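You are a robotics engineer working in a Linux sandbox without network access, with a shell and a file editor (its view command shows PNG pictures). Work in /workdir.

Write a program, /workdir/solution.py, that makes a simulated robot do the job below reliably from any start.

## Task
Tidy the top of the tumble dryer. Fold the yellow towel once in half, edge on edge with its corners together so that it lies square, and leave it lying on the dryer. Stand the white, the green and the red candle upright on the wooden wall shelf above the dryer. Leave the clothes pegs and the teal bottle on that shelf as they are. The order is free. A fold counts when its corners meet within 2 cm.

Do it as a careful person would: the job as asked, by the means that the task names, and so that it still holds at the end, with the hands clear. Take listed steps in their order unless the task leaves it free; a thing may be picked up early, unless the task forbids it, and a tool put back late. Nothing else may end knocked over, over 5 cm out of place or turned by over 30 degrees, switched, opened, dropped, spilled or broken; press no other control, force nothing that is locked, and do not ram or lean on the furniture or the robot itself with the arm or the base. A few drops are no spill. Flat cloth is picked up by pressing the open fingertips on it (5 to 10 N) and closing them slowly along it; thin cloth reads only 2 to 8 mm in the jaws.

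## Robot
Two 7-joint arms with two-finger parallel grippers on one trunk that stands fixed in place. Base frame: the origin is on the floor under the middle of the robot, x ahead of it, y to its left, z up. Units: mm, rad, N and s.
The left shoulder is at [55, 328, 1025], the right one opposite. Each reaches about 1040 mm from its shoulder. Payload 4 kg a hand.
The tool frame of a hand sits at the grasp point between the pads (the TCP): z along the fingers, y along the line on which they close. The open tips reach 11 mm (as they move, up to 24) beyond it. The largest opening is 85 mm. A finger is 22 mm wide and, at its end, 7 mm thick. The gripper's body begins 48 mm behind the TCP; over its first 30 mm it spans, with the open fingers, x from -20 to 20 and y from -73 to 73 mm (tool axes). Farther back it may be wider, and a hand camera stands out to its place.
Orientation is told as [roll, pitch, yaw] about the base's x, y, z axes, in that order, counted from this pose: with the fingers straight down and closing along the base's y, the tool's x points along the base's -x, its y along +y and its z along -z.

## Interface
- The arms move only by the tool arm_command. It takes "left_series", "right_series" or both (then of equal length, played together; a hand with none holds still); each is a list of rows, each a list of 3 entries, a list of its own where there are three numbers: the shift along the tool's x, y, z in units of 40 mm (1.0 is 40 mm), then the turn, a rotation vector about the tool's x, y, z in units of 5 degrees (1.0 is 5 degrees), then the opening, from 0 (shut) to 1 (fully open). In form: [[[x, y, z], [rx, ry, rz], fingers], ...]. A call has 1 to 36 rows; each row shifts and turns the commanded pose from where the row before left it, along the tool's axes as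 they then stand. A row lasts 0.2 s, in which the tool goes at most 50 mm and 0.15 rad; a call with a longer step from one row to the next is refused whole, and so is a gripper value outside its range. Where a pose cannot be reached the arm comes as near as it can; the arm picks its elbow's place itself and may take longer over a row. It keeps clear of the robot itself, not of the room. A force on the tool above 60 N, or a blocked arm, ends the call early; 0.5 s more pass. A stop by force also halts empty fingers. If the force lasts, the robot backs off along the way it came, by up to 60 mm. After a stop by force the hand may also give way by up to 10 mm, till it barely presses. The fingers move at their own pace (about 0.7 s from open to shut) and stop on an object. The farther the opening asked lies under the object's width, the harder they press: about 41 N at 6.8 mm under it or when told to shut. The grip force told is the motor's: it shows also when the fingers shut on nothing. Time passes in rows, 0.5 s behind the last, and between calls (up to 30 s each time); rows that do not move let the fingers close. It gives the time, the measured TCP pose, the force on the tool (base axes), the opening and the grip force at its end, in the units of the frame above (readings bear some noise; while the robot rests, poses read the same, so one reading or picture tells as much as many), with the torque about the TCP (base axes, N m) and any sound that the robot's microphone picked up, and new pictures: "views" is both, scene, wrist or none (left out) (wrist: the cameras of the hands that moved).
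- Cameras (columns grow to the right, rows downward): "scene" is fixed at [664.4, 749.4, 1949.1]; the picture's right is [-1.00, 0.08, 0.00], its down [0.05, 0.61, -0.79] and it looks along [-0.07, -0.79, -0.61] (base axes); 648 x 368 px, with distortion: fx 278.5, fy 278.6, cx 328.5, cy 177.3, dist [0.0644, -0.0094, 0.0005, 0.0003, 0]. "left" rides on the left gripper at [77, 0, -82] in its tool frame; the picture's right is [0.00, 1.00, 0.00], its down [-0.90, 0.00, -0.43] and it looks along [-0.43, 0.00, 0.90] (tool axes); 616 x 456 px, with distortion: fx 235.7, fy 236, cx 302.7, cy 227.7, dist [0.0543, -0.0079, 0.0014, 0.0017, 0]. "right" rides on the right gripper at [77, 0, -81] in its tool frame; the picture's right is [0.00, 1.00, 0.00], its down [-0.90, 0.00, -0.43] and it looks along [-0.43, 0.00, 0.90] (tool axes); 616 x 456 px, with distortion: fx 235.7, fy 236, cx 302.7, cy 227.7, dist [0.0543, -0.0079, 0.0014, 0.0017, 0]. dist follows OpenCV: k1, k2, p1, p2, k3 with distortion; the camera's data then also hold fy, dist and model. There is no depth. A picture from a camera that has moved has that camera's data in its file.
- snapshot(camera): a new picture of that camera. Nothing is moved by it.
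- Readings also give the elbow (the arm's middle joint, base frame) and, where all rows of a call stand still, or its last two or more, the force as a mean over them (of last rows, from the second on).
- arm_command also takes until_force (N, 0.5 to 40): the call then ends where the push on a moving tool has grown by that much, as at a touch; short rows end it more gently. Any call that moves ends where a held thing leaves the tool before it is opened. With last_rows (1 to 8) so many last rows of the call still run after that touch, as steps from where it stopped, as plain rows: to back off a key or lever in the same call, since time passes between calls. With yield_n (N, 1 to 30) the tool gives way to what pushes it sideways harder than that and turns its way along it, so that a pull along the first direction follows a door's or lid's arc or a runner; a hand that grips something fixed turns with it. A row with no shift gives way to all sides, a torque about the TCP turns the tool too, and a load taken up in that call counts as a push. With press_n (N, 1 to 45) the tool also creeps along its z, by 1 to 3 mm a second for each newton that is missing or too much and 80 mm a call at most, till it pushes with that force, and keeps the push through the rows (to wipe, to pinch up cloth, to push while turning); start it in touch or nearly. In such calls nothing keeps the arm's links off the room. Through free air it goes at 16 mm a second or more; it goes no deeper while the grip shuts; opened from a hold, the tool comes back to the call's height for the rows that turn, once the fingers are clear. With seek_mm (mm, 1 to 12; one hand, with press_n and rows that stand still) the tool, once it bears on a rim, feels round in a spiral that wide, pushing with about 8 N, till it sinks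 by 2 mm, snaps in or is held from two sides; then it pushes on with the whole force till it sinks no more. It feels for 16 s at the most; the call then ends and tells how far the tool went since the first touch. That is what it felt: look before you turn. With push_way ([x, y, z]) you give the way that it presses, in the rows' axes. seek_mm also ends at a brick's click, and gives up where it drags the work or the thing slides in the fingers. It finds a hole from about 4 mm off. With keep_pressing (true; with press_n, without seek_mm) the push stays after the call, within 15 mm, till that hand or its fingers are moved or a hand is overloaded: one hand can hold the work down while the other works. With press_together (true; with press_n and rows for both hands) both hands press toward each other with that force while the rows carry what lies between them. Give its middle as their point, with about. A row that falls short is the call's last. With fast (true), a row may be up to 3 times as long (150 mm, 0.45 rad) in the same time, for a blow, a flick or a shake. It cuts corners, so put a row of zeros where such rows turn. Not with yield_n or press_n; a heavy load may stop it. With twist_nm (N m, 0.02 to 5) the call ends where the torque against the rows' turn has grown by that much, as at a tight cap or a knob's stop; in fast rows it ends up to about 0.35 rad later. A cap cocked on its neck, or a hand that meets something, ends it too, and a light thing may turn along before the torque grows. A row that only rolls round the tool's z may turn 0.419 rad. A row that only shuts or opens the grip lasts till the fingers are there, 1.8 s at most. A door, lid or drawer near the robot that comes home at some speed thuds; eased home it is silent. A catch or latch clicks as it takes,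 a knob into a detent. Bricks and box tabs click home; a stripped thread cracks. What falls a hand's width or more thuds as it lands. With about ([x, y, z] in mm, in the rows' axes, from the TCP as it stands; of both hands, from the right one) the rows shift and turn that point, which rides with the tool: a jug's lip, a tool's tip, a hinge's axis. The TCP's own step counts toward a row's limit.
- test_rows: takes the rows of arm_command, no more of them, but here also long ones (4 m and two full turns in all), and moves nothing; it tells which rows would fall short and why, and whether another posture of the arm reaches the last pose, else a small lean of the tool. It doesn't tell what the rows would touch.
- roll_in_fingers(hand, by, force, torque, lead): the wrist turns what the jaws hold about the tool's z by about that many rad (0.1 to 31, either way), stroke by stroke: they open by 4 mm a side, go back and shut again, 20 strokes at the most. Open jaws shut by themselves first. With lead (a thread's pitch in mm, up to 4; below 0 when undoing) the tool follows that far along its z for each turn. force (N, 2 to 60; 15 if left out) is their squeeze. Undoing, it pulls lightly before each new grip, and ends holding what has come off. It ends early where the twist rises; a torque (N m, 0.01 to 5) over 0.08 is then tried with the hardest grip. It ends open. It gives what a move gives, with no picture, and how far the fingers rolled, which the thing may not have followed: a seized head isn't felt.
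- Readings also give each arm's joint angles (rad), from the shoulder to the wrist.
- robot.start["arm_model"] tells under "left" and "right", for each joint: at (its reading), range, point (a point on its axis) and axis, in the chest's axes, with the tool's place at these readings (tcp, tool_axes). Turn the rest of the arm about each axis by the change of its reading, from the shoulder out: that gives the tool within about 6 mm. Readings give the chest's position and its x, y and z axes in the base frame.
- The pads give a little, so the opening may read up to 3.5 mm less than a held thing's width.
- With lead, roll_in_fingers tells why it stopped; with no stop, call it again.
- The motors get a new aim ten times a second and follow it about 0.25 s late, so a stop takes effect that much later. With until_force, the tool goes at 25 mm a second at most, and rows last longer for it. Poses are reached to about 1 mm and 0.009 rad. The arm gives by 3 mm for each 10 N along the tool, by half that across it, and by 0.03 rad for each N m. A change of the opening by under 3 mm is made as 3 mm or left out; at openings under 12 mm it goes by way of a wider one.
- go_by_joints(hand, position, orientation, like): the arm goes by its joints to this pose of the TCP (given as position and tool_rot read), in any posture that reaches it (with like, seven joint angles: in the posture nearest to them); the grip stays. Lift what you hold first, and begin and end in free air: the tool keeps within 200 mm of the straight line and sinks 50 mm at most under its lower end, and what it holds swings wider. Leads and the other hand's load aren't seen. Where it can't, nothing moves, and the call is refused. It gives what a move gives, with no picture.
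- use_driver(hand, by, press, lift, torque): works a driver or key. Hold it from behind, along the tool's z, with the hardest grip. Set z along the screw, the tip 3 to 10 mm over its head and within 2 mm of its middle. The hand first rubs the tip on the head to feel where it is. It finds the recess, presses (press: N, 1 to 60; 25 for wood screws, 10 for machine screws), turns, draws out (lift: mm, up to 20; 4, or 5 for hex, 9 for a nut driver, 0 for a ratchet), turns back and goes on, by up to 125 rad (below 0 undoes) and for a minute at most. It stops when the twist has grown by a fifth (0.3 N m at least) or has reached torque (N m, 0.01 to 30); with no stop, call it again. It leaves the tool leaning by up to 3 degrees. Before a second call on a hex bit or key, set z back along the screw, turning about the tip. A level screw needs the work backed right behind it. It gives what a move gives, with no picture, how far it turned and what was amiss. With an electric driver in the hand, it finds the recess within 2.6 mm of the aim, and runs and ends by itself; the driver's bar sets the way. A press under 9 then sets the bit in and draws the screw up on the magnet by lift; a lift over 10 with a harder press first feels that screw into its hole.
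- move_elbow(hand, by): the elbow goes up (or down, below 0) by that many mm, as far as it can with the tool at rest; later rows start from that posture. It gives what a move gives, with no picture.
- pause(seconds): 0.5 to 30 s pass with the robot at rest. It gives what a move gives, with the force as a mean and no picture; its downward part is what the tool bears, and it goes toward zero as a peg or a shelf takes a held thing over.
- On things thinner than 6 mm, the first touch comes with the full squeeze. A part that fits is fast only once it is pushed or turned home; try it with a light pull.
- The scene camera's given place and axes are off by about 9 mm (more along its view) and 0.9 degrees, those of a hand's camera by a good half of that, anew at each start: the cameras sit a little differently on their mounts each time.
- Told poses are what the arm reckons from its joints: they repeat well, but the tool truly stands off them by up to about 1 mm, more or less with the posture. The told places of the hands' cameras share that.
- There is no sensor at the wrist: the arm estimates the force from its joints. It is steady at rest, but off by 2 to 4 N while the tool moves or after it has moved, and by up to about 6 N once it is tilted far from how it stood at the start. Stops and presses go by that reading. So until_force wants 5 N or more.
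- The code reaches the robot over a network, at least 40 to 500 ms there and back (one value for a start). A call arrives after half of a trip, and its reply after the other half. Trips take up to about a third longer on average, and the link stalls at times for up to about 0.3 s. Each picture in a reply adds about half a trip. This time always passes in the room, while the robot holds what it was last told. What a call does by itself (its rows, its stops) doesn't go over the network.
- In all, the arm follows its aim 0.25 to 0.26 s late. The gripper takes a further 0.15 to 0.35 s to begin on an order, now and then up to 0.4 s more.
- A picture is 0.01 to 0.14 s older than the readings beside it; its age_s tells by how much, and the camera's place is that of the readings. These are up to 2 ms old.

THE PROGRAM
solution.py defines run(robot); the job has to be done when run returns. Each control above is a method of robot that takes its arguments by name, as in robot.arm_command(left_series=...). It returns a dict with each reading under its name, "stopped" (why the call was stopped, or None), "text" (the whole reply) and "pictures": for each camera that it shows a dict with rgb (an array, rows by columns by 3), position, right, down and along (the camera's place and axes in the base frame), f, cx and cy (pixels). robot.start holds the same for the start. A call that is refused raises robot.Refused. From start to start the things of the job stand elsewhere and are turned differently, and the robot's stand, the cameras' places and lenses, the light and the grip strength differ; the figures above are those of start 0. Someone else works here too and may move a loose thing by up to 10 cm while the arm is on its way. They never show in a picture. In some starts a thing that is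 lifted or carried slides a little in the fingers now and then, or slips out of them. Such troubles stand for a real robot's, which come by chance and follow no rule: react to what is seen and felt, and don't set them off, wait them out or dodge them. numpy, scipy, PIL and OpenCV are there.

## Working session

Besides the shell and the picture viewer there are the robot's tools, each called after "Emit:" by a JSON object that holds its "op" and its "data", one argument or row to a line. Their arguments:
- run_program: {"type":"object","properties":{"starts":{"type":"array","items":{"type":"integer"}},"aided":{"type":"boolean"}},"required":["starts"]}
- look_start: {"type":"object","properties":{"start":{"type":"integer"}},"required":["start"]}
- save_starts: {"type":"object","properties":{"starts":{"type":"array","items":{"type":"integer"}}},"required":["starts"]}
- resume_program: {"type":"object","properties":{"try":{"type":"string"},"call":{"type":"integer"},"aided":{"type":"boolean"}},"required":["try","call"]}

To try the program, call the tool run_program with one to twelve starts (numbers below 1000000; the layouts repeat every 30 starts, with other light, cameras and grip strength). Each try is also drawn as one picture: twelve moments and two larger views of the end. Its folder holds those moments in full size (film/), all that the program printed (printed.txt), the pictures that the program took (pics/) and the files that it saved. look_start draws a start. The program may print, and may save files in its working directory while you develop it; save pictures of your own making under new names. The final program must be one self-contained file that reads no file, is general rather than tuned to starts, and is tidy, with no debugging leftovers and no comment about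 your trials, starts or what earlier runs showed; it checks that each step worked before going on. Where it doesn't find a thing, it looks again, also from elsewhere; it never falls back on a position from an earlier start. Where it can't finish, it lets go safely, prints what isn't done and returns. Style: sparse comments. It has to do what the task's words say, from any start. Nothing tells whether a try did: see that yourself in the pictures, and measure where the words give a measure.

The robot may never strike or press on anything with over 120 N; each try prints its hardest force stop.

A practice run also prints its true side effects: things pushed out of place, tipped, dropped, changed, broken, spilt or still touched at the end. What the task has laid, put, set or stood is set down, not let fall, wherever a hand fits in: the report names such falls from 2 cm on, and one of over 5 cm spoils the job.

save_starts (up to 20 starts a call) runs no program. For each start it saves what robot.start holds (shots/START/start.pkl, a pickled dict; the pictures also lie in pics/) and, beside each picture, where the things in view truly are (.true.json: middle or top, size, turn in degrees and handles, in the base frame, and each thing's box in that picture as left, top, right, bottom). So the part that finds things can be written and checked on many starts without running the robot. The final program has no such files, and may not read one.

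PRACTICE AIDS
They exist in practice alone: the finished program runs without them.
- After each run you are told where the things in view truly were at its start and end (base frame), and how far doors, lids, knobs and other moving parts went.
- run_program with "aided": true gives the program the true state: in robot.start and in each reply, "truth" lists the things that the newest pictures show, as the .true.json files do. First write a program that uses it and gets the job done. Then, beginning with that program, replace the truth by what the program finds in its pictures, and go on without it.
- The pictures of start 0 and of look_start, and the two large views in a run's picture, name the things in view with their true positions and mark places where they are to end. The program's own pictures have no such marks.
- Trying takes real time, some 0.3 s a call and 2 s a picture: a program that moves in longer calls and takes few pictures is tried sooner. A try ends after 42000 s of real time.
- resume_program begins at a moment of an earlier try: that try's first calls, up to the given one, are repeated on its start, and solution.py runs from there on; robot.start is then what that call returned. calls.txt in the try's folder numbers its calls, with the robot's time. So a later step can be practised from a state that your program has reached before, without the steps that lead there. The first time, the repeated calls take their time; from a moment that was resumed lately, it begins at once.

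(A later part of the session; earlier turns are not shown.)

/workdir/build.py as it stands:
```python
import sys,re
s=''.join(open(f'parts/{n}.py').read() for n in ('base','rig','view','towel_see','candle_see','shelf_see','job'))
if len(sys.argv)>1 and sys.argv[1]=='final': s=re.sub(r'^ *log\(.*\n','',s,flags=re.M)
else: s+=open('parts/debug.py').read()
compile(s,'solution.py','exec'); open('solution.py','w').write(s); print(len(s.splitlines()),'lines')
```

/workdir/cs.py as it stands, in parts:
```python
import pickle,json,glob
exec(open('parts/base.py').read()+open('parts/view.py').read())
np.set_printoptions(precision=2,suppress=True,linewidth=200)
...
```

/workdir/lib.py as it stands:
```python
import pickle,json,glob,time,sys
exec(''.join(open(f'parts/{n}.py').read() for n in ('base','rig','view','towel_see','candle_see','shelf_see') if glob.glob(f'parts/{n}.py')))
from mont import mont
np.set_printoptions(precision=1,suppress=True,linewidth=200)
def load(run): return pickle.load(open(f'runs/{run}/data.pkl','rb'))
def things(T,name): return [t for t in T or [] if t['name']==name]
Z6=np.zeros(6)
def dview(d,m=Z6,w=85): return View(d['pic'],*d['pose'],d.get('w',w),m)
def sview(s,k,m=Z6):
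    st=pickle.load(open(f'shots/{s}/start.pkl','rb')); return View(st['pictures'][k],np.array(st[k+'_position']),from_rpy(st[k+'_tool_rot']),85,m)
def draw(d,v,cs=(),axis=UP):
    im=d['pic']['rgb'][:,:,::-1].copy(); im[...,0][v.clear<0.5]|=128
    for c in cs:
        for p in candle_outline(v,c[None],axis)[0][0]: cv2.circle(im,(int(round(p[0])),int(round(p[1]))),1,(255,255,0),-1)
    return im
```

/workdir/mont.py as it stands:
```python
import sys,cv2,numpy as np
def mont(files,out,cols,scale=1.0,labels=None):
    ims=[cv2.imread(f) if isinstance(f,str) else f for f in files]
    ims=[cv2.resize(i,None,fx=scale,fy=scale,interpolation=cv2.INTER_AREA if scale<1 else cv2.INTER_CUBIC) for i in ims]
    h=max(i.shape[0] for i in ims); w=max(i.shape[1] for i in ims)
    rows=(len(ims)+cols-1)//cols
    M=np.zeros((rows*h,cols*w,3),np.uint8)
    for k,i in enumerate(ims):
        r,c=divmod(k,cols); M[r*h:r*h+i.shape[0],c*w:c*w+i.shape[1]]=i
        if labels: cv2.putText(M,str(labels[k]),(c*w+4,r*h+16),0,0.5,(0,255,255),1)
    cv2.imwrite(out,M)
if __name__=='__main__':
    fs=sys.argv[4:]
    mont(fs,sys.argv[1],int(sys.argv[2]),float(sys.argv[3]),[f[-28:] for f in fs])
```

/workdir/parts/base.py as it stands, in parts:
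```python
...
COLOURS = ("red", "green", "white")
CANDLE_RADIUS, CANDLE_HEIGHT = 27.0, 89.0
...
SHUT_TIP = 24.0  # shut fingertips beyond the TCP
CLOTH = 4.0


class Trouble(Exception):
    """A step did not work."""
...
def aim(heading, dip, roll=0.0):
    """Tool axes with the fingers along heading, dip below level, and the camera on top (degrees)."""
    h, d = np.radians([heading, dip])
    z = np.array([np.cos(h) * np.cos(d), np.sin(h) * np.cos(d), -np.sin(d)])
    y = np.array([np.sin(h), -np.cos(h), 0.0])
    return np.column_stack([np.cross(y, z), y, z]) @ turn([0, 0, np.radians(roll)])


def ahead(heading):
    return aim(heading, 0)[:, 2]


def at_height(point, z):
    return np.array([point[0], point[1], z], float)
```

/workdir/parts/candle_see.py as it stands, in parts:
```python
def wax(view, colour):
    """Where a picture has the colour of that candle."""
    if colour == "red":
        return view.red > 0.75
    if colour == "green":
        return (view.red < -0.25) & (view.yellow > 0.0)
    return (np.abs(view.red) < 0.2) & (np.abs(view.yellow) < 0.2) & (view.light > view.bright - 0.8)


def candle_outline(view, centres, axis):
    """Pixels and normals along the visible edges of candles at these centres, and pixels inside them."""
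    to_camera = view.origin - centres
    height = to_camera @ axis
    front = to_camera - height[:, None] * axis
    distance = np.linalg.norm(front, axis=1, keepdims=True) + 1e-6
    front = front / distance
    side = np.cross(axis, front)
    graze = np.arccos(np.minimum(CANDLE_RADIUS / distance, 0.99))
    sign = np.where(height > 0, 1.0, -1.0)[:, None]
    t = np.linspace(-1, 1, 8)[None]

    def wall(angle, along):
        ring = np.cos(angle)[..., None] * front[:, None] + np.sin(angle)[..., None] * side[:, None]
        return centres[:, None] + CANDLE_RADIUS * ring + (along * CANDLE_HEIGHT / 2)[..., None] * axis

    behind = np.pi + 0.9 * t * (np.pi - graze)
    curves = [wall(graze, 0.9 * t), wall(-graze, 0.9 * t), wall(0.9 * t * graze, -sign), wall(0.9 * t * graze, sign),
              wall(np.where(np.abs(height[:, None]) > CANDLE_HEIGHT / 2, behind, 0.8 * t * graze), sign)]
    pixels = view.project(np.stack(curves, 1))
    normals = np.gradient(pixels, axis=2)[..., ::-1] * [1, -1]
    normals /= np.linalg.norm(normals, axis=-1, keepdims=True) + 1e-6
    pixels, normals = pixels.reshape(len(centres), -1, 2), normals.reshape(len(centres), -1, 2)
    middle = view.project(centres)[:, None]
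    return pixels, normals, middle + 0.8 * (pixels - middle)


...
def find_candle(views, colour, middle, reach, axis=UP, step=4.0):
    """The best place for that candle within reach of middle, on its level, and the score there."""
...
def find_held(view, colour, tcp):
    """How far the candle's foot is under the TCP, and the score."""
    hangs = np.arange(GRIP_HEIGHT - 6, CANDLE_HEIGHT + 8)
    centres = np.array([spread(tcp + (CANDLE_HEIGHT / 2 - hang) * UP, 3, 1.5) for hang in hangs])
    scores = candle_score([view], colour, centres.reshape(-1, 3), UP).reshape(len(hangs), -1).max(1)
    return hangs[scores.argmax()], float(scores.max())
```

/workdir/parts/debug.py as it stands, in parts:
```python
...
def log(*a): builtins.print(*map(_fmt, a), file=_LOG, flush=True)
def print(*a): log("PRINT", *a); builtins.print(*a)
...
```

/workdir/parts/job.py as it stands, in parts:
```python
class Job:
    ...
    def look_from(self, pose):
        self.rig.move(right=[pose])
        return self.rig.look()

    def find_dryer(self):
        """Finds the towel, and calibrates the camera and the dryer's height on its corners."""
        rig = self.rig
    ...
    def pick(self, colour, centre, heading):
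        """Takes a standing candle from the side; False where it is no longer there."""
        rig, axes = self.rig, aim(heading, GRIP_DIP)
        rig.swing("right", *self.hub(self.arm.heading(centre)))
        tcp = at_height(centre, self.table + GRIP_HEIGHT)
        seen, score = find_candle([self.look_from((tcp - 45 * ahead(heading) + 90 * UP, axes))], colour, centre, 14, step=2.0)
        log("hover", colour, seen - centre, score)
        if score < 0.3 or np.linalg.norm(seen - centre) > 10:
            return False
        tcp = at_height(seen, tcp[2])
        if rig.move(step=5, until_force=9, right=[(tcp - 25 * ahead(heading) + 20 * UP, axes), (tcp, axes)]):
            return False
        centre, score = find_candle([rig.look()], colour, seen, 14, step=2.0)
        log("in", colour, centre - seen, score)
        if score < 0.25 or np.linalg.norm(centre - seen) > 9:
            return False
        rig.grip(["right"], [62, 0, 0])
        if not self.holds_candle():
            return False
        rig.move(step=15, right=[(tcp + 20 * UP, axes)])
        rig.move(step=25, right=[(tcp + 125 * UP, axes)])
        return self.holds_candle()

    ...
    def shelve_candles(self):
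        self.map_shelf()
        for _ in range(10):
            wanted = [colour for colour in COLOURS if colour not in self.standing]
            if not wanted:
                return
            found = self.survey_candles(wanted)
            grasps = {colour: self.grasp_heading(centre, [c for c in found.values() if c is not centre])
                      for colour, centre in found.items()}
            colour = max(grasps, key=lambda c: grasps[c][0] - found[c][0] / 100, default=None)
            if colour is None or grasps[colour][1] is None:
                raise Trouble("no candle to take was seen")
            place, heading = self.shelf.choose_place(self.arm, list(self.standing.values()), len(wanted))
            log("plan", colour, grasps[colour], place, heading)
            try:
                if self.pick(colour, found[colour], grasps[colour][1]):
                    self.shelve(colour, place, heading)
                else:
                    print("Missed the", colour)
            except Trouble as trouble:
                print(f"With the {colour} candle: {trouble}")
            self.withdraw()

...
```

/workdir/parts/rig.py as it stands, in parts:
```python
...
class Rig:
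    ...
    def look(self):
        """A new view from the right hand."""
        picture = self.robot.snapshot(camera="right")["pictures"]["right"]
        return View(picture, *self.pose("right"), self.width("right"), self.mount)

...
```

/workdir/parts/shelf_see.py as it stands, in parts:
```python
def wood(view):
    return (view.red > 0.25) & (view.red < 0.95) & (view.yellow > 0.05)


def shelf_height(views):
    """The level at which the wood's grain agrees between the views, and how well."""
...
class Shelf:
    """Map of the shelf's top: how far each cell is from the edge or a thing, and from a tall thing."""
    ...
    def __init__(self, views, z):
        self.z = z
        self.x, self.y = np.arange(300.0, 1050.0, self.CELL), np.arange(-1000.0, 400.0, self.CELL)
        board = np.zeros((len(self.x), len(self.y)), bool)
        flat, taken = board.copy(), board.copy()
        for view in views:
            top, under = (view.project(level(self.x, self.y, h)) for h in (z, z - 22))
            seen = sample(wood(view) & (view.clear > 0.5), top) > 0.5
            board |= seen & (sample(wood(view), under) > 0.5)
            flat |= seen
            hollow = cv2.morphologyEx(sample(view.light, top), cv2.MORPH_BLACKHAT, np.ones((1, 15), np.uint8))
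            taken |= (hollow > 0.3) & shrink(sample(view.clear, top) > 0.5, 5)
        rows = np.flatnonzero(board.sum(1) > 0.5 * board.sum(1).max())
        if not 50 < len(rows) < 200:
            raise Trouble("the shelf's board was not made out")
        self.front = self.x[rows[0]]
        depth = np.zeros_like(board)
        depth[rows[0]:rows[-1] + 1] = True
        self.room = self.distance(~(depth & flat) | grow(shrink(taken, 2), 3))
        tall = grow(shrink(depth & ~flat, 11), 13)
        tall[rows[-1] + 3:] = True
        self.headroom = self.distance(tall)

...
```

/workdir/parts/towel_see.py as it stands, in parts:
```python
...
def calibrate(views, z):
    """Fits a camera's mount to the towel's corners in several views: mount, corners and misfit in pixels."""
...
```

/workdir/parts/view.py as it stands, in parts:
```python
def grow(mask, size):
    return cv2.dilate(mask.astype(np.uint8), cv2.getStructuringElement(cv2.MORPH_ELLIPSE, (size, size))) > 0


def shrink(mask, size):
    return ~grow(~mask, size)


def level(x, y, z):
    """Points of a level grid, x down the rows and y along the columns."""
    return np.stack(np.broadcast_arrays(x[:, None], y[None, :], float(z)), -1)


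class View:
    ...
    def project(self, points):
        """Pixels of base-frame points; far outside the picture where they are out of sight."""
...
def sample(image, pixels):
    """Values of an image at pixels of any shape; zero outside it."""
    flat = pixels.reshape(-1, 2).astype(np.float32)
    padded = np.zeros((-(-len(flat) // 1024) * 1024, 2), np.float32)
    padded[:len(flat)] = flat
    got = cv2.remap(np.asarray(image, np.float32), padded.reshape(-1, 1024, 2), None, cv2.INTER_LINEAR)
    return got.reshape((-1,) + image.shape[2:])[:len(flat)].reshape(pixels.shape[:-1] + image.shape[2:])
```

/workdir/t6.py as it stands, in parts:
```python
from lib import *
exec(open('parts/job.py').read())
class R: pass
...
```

View /workdir/runs/011_start1/film.png

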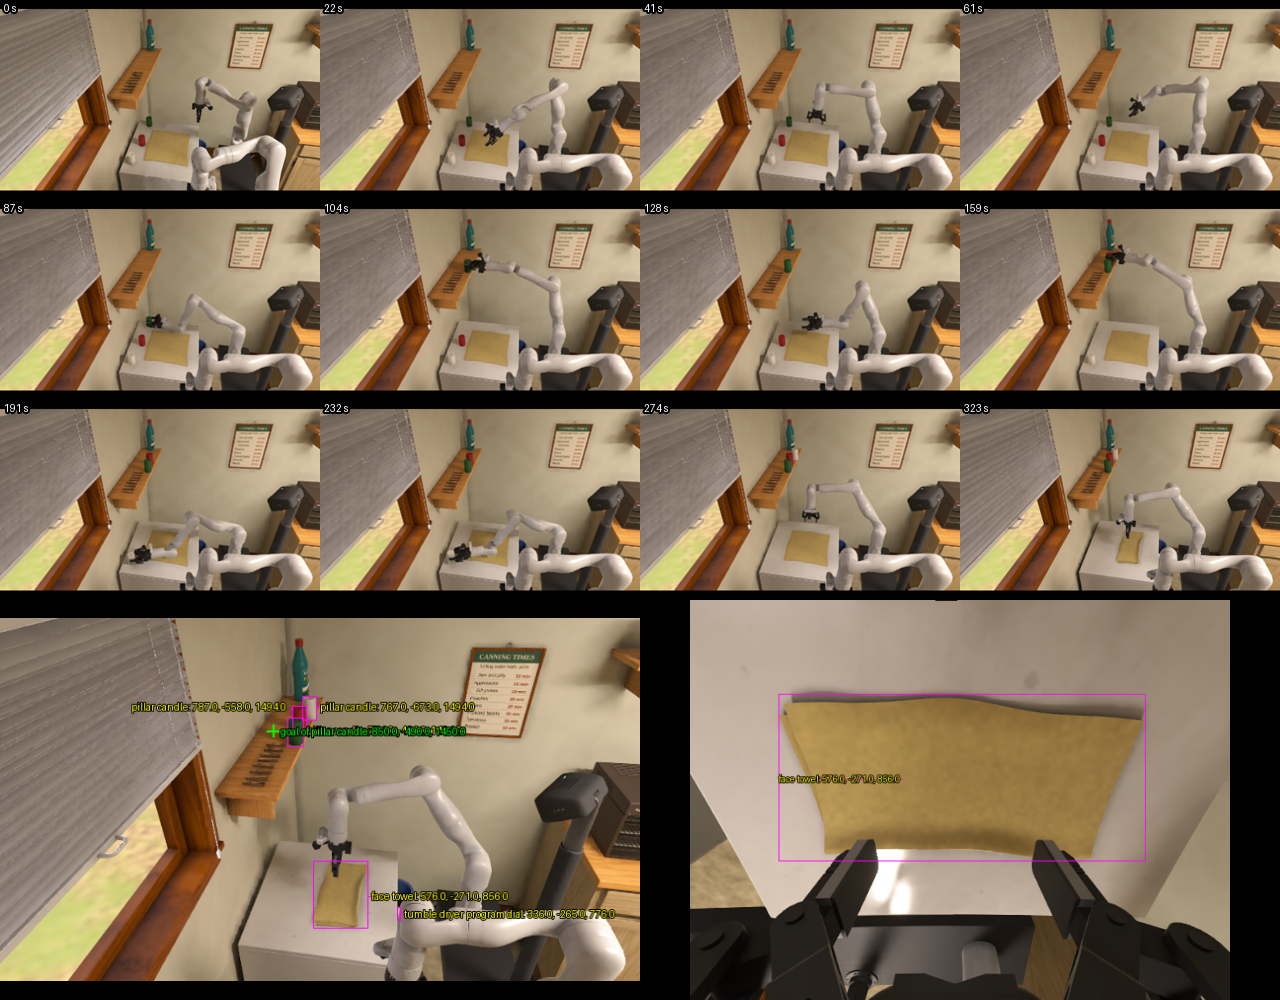

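```bash
cd /workdir && cat >> lib.py <<'E'
def run_data(run):
    R=load(run); D=R['data']
    C=[d for d in D if d['tag'].startswith('find_dryer')][-6:]
    m,c,e=calibrate([dview(d) for d in C],854)
    return R,D,m,c
E
cat > t7.py <<'E'
from lib import *
ims=[]
for s in (1,0):
    R,D,m,c=run_data(f'011_start{s}')
    Sd=[d for d in D if 'map_shelf' in d['tag']]; S=[dview(d,m) for d in Sd]; z,a=shelf_height(S); sh=Shelf(S,z); print(s,z,a,sh.front)
    if s==1: ims+=[Sd[1]['pic']['rgb'][:,:,::-1]]
    im=sample(Sd[1]['pic']['rgb'],S[1].project(level(np.arange(1000.,650,-1),np.arange(-100.,-800,-1),z)))[:,:,::-1].astype(np.uint8).copy()
    for x in (700,750,sh.front): cv2.line(im,(0,int(1000-x)),(300 if x!=sh.front else 100,int(1000-x)),(255,0,0),1)
    ims.append(im)
R,D,m,c=run_data('011_start12')
P=[d for d in D if d['tag']=='shelve_candles>pick'][2]; v=dview(P,m); ims.append(draw(P,v,[np.array([844,-374,894.5])])); ims.append(np.dstack([np.clip(v.red*150,0,255).astype(np.uint8)]*3))
R,D,m,c=run_data('011_start1')
P=[d for d in D if d['tag']=='shelve_candles>shelve'][1]; v=dview(P,m); ims.append(draw(P,v,[P['pose'][0]+[0,0,44.5-73]]))
mont(ims,'v/a.png',3,0.8)
E
python t7.py
```

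```text
1 1450.9471233634629 0.67430454 714.0
0 1449.231699316313 0.79877365 696.0
```

View /workdir/v/a.png

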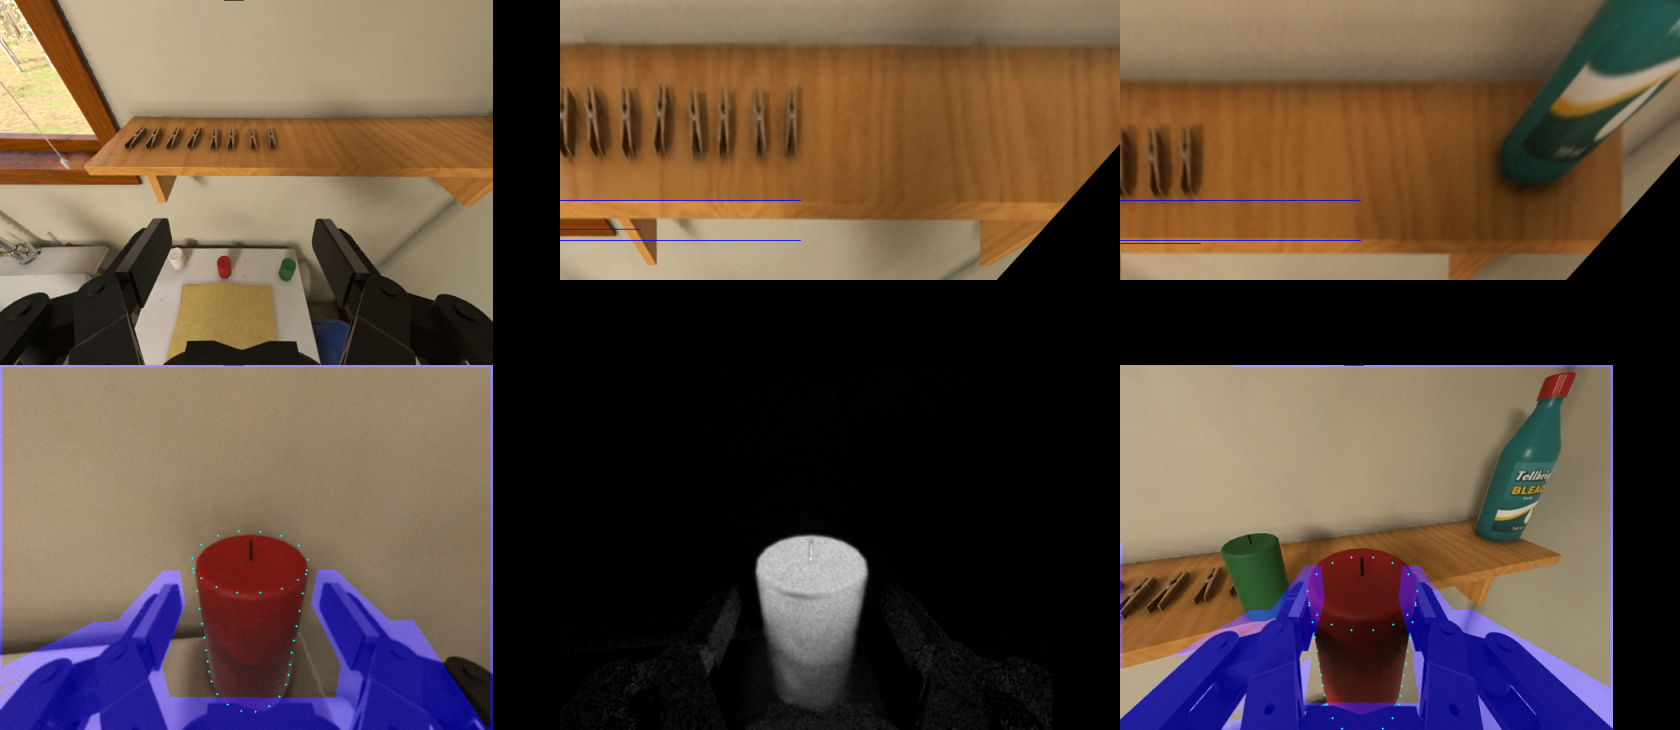

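```bash
cd /workdir && python - <<'E'
s=open('parts/shelf_see.py').read()
a=s.index("        board = np.zeros((len(self.x)"); b=s.index("        depth[rows[0]")
s=s[:a]+'''        flat = np.zeros((len(self.x), len(self.y)), bool)
        taken, votes = flat.copy(), np.zeros(flat.shape)
        for view in views:
            top, under = (view.project(level(self.x, self.y, h)) for h in (z, z - BOARD))
            seen = sample(wood(view) & (view.clear > 0.5), top) > 0.5
            votes += seen & (sample(wood(view), under) > 0.5)
            flat |= seen
            hollow = cv2.morphologyEx(sample(view.light, top), cv2.MORPH_BLACKHAT, np.ones((1, 15), np.uint8))
            taken |= (hollow > 0.3) & shrink(sample(view.clear, top) > 0.5, 5)
        board = shrink(grow(votes > len(views) / 2, 5), 5)
        spans = np.array([(rows[0], rows[-1]) for rows in map(np.flatnonzero, board.T)
                          if 50 < len(rows) < 200 and rows[-1] - rows[0] < len(rows) + 3])
        if len(spans) < 50:
            raise Trouble("the shelf's board was not made out")
        rows = np.median(spans, 0).astype(int)
        self.front = self.x[rows[0]]
        depth = np.zeros_like(board)
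'''+s[b:]
open('parts/shelf_see.py','w').write(s)
s=open('parts/base.py').read()
s=s.replace("CLOTH = 4.0\n","CLOTH, BOARD = 4.0, 22.0  # thickness\n")
open('parts/base.py','w').write(s)
s=open('parts/candle_see.py').read()
s=s.replace("return view.red > 0.75","return (view.red > 0.3) & (view.red > 3 * view.yellow + 0.2)")
s=s.replace('''    def wall(angle, along):
''','''    def wall(angle, along, radius=CANDLE_RADIUS - 0.5):
''').replace("CANDLE_RADIUS * ring","radius * ring")
s=s.replace('''    curves = [wall(graze, 0.9 * t), wall(-graze, 0.9 * t), wall(0.9 * t * graze, -sign), wall(0.9 * t * graze, sign),
              wall(np.where(np.abs(height[:, None]) > CANDLE_HEIGHT / 2, behind, 0.8 * t * graze), sign)]''','''    rims = [(0.9 * t * graze, -sign), (0.9 * t * graze, sign),
            (np.where(np.abs(height[:, None]) > CANDLE_HEIGHT / 2, behind, 0.8 * t * graze), sign)]
    curves = [wall(graze, 0.9 * t), wall(-graze, 0.9 * t)] + [wall(a, 0.99 * end, CANDLE_RADIUS - 1.5) for a, end in rims]''')
s=s.replace('''    pixels, normals = pixels.reshape''','''    normals *= np.maximum(1, 300 / np.linalg.norm(to_camera, axis=1))[:, None, None, None]
    pixels, normals = pixels.reshape''')
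open('parts/candle_see.py','w').write(s)
E
cat > t8.py <<'E'
from lib import *
for run in sys.argv[1:]:
    R,D,m,c=run_data(run); tab=c[0,2]-4
    Sd=[d for d in D if 'map_shelf' in d['tag']]; S=[dview(d,m) for d in Sd]; z,a=shelf_height(S); sh=Shelf(S,z); print(run,'tab',round(tab,1),'z',round(z,1),round(a,2),'front',sh.front)
    for d in D[:45]:
        if d['tag'].startswith('shelve_candles>pick') or d['tag'].startswith('shelve_candles>shelve'):
            v=dview(d,m); T=things(d['truth'],'pillar candle'); tcp,ax=d['pose']; t0=np.array(min(T,key=lambda t:np.linalg.norm(t['centre']-tcp-(100 if 50<d['w']<80 and d['w']>60 else 0)*ax[:,2]))['centre'])
            if d['w']<60:
                h,sc=max((find_held(v,col,tcp) for col in COLOURS),key=lambda r:r[1]); print('held',round(h-(tcp[2]-t0[2]+44.5)),round(sc,2),end=' | ')
            else:
                p,sc=max((find_candle([v],col,at_height(t0,(tab if t0[2]<1000 else z)+44.5),14,step=2.0) for col in COLOURS),key=lambda r:r[1]); print((p-t0)[:2],round(sc,2),end=' | ' if t0[2]<1000 else '\n')
    print()
E
python t8.py 011_start0 011_start1 011_start12 011_start27; for s in 0 12; do grep "fold_towel" runs/011_start$s/log.txt | grep -v PIC | tail -12 | head -9 | sed -E 's/^# [0-9]+ fold_towel>?//; s/, \[[-0-9., ]+\]\)/)/g' | cut -c1-300; done
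```

```text
011_start0 tab 848.7 z 1449.2 0.8 front 708.0
[ 0.7 -3. ] 0.73 | [-1.7 -3.7] 0.54 | held 0 0.59 | [ 0.3 -1.7] 0.79
[-2.  -2.7] 0.73 | [-1.3 -2.7] 0.74 | held 3 0.72 | [-0.3 -0.7] 0.71
[ 0. -3.] 0.74 | [-1.7 -3.3] 0.77 | held 3 0.79 | [ 0.7 -1. ] 0.71

011_start1 tab 851.5 z 1450.9 0.67 front 756.0
[-2.7  1.3] 0.74 | [-3.7  1.3] 0.71 | held 0 0.64 | [-2.  2.] 0.72
[-2.3  1.3] 0.78 | [-0.3  0. ] 0.74 | held 0 0.8 | [-2.3  2.3] 0.72
[-2.7  0.3] 0.67 | [-3.  -0.3] 0.6 | [-3.3 -0.3] 0.65 | [-2.7 -0.3] 0.61 | held -4 0.52 | [-1.7  1.7] 0.84

011_start12 tab 850.0 z 1450.3 0.7 front 706.0
[-4.3 -1.7] 0.74 | [-4.3 -0.3] 0.64 | held 1 0.63 | [-3.7 -0.7] 0.78
[-4.  -1.7] 0.68 | [-1.3 -1. ] 0.62 | held 2 0.54 | [-2.  0.] 0.66
[-3.  -0.3] 0.74 | [-3.7 -0.3] 0.72 | [-2.  -1.3] 0.73 | [-2.  -0.7] 0.71 | [-2.7 -0.7] 0.74 | [-2.3 -0.7] 0.72 | [-2.7 -0.7] 0.75 | [-2.7 -0.7] 0.72 | 
011_start27 tab 851.9 z 1449.9 0.76 front 704.0
[-5.3 -2.7] 0.68 | [-9.3 -2.7] 0.48 | held 2 0.57 | [-5.  1.] 0.78
[-4.3 -1.3] 0.69 | [-2.  -0.3] 0.58 | held 2 0.55 | [-2.7  0.7] 0.72
[-5.3  0. ] 0.71 | [-7.7 -1.7] 0.58 | held 3 0.81 | [-3.   1.3] 0.73

 arm_c 221.3 ([552.8, 82.0, 877.0], 58.2, [-1.7, -1.0, 0.3]) ([545.9, -217.7, 876.1], 57.9, [-0.1, 1.4, 1.8])  [[[376, 109, 853], [374, -235, 853], [715, -243, 853], [717, 100, 853], 854.0], (748, -241, 1494, 0), (747, -337, 1494, 0), (744, -445, 1494, 0)]
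 arm_c 223.2 ([552.9, 82.1, 872.7], 58.9, [-1.6, -2.3, 7.0]) ([546.3, -217.5, 872.2], 58.2, [-0.5, 0.8, 5.6])  [[[376, 109, 853], [374, -235, 853], [715, -243, 853], [717, 100, 853], 854.0], (748, -241, 1494, 0), (747, -337, 1494, 0), (744, -445, 1494, 0)]
 arm_c 232.8 ([552.4, 81.2, 877.7], 6.7, [-0.3, -1.9, 6.9]) ([546.8, -217.2, 877.0], 7.7, [-0.3, 2.5, 7.2])  [[[404, 110, 853], [402, -234, 853], [692, -243, 854], [693, 100, 853], 874.0], (748, -241, 1494, 0), (747, -337, 1494, 0), (744, -445, 1494, 0)]
 arm_c 234.6 ([552.5, 83.3, 908.9], 6.1, [-1.9, -1.3, -1.9]) ([545.5, -217.0, 909.3], 4.5, [0.2, 2.6, -1.0])  [[[415, 112, 853], [407, -230, 853], [685, -243, 854], [689, 99, 853], 906.0], (748, -241, 1494, 0), (747, -337, 1494, 0), (744, -445, 1494, 0)]
 arm_c 238.5 ([737.3, 78.1, 1051.9], 6.1, [-0.9, 1.2, -0.9]) ([731.0, -220.3, 1051.4], 4.5, [1.9, 2.4, 0.0])  [[[731, 104, 885], [727, -237, 887], [752, -250, 899], [759, 89, 885], 1050.0], (748, -241, 1494, 0), (747, -337, 1494, 0), (744, -445, 1494, 0)]
 pause 240.2 ([737.1, 78.3, 1051.5], 6.1, [-0.8, 0.9, -0.7]) ([730.8, -220.2, 1051.4], 4.5, [2.0, 2.5, 0.0])  [[[746, 104, 883], [742, -237, 886], [762, -251, 898], [771, 89, 886], 1050.0], (748, -241, 1494, 0), (747, -337, 1494, 0), (744, -445, 1494, 0)]
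 arm_c 245.0 ([453.3, 83.9, 885.4], 6.1, [-0.4, -0.6, -0.3]) ([449.7, -215.9, 886.0], 4.5, [0.2, 2.1, 1.7])  [[[608, 107, 853], [595, -235, 853], [598, -246, 859], [612, 96, 858], 884.0], (748, -241, 1494, 0), (747, -337, 1494, 0), (744, -445, 1494, 0)]
 arm_c 246.5 ([453.3, 84.0, 885.4], 21.1, [-0.7, -0.7, -0.1]) ([449.6, -216.0, 884.6], 21.8, [0.1, 0.8, 0.1])  [[[609, 107, 853], [595, -236, 853], [599, -246, 859], [612, 96, 858], 877.0], (748, -241, 1494, 0), (747, -337, 1494, 0), (744, -445, 1494, 0)]
 arm_c 249.5 ([440.9, 84.9, 1052.6], 21.1, [-0.7, 0.2, 1.0]) ([435.4, -216.2, 1052.4], 21.8, [0.1, 1.5, -0.6])  [[[609, 107, 853], [595, -236, 853], [599, -246, 859], [612, 96, 858], 873.0], (748, -241, 1494, 0), (747, -337, 1494, 0), (744, -445, 1494, 0)]
 arm_c 411.9 ([550.8, 31.8, 877.4], 58.4, [1.2, 1.5, 0.1]) ([546.7, -267.8, 877.5], 58.4, [0.7, 1.1, 0.5])  [[[376, 59, 853], [374, -285, 853], [715, -293, 853], [717, 50, 853], 854.0], (746, -298, 1494, 0), (747, -556, 1494, 0), (844, -374, 894, 0)]
 arm_c 413.7 ([551.3, 31.6, 872.5], 58.9, [-0.5, 1.9, 7.4]) ([547.5, -267.6, 872.4], 58.9, [-1.6, -0.8, 7.5])  [[[376, 59, 853], [374, -285, 853], [715, -293, 853], [717, 50, 853], 854.0], (746, -298, 1494, 0), (747, -556, 1494, 0), (844, -374, 894, 0)]
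 arm_c 432.1 ([551.5, 30.8, 877.5], 8.3, [-0.4, -2.0, 6.0]) ([547.2, -266.6, 877.6], 7.7, [-1.1, -0.4, 6.9])  [[[407, 61, 853], [401, -283, 853], [691, -294, 854], [693, 49, 853], 873.0], (746, -298, 1494, 0), (747, -556, 1494, 0), (844, -374, 894, 0)]
 arm_c 433.8 ([550.4, 32.4, 909.0], 4.8, [0.1, 0.1, -1.0]) ([546.9, -268.2, 909.6], 6.7, [0.3, 2.3, 0.7])  [[[414, 61, 853], [406, -282, 853], [686, -292, 854], [686, 49, 853], 905.0], (746, -298, 1494, 0), (747, -556, 1494, 0), (844, -374, 894, 0)]
 arm_c 437.5 ([736.5, 27.8, 1054.4], 4.8, [-1.1, -0.9, -1.9]) ([731.5, -270.8, 1053.0], 6.7, [-2.1, 0.8, 1.2])  [[[729, 56, 889], [736, -285, 883], [760, -290, 886], [779, 51, 902], 1051.0], (746, -298, 1494, 0), (747, -556, 1494, 0), (844, -374, 894, 0)]
 pause 439.1 ([736.3, 27.7, 1054.0], 4.8, [-0.7, -0.7, -1.7]) ([731.2, -270.9, 1053.2], 6.7, [-2.2, 0.7, 1.2])  [[[738, 56, 888], [745, -285, 883], [763, -291, 886], [786, 50, 903], 1051.0], (746, -298, 1494, 0), (747, -556, 1494, 0), (844, -374, 894, 0)]
 arm_c 443.9 ([452.7, 32.4, 886.7], 4.8, [0.7, 0.3, 0.3]) ([449.4, -267.2, 885.9], 6.7, [0.5, 1.5, 1.0])  [[[605, 58, 853], [603, -283, 853], [607, -288, 859], [599, 54, 859], 883.0], (746, -298, 1494, 0), (747, -556, 1494, 0), (844, -374, 894, 0)]
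 arm_c 445.3 ([452.7, 32.7, 886.5], 20.8, [-0.3, 0.6, -0.8]) ([449.4, -267.1, 886.0], 20.8, [0.5, 0.9, 0.6])  [[[605, 58, 853], [603, -284, 853], [607, -289, 859], [599, 54, 859], 876.0], (746, -298, 1494, 0), (747, -556, 1494, 0), (844, -374, 894, 0)]
 arm_c 448.3 ([439.4, 33.2, 1054.0], 20.8, [1.8, -0.3, 0.0]) ([435.8, -266.7, 1052.3], 20.8, [-1.1, 1.3, 0.5])  [[[605, 58, 853], [603, -284, 853], [607, -289, 859], [600, 54, 859], 873.0], (746, -298, 1494, 0), (747, -556, 1494, 0), (844, -374, 894, 0)]
```

```bash
cd /workdir && python - <<'E'
s=open('parts/job.py').read()
s=s.replace("tcp = at_height(seen, tcp[2])\n","tcp = at_height(seen, tcp[2]) + 3 * ahead(heading)\n")
s=s.replace('''        if score < 0.25 or np.linalg.norm(centre - seen) > 9:''','''        if score < 0.25 or np.any(np.abs((centre - seen) @ axes) > [12, 9, 12]):''')
s=s.replace('''        rig.look()
        self.look_from((self.middle + [-70, -10, 200], aim(0, 65)))
        self.look_from((self.middle + [0, 0, 150], aim(0, 90)))
''','''        self.look_from((self.middle + [-20, -60, 120], aim(0, 90, -90)))
        self.look_from((self.middle + [-70, -10, 200], aim(0, 65)))
        self.look_from((self.middle + [30, 0, 120], aim(0, 90)))
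''')
s=s.replace("for _ in range(10):","for _ in range(7):")
open('parts/job.py','w').write(s)
E
python build.py
cat > rep.py <<'E'
import sys,glob,re,numpy as np,ast
for d in sorted(glob.glob(f'runs/{sys.argv[1]}_start*'),key=lambda d:int(d.split('start')[1])):
    L=open(d+'/log.txt').read().splitlines()
    g=lambda k:[l.split() for l in L if l.startswith(k+' ')]
    lo=lambda k:min([float(l[-1]) for l in g(k)] or [9])
    tw=[m for l in L for m in re.findall(r'\[\[\d+, -?\d+, \d+\], \[.*?\], \[.*?\], \[.*?\], [\d.]+\]',l)]
    o=''
    if tw:
        t=ast.literal_eval(tw[-1]); c=np.array(t[:4]); o=f"L{(c[3]-c[0]).tolist()} R{(c[2]-c[1]).tolist()} d={max(np.linalg.norm(c[3]-c[0]),np.linalg.norm(c[2]-c[1])):.0f}"
    print(d[5:],'sv',lo('survey'),'hov',lo('hover'),'in',lo('in'),'held',lo('held'),[l[2] for l in g('held')],'st',lo('stands'),[' '.join(l[1:3]) for l in g('pinch')],o,[l[6:70] for l in L if l.startswith('PRINT')],L[-1])
E
```

```text
823 lines
```

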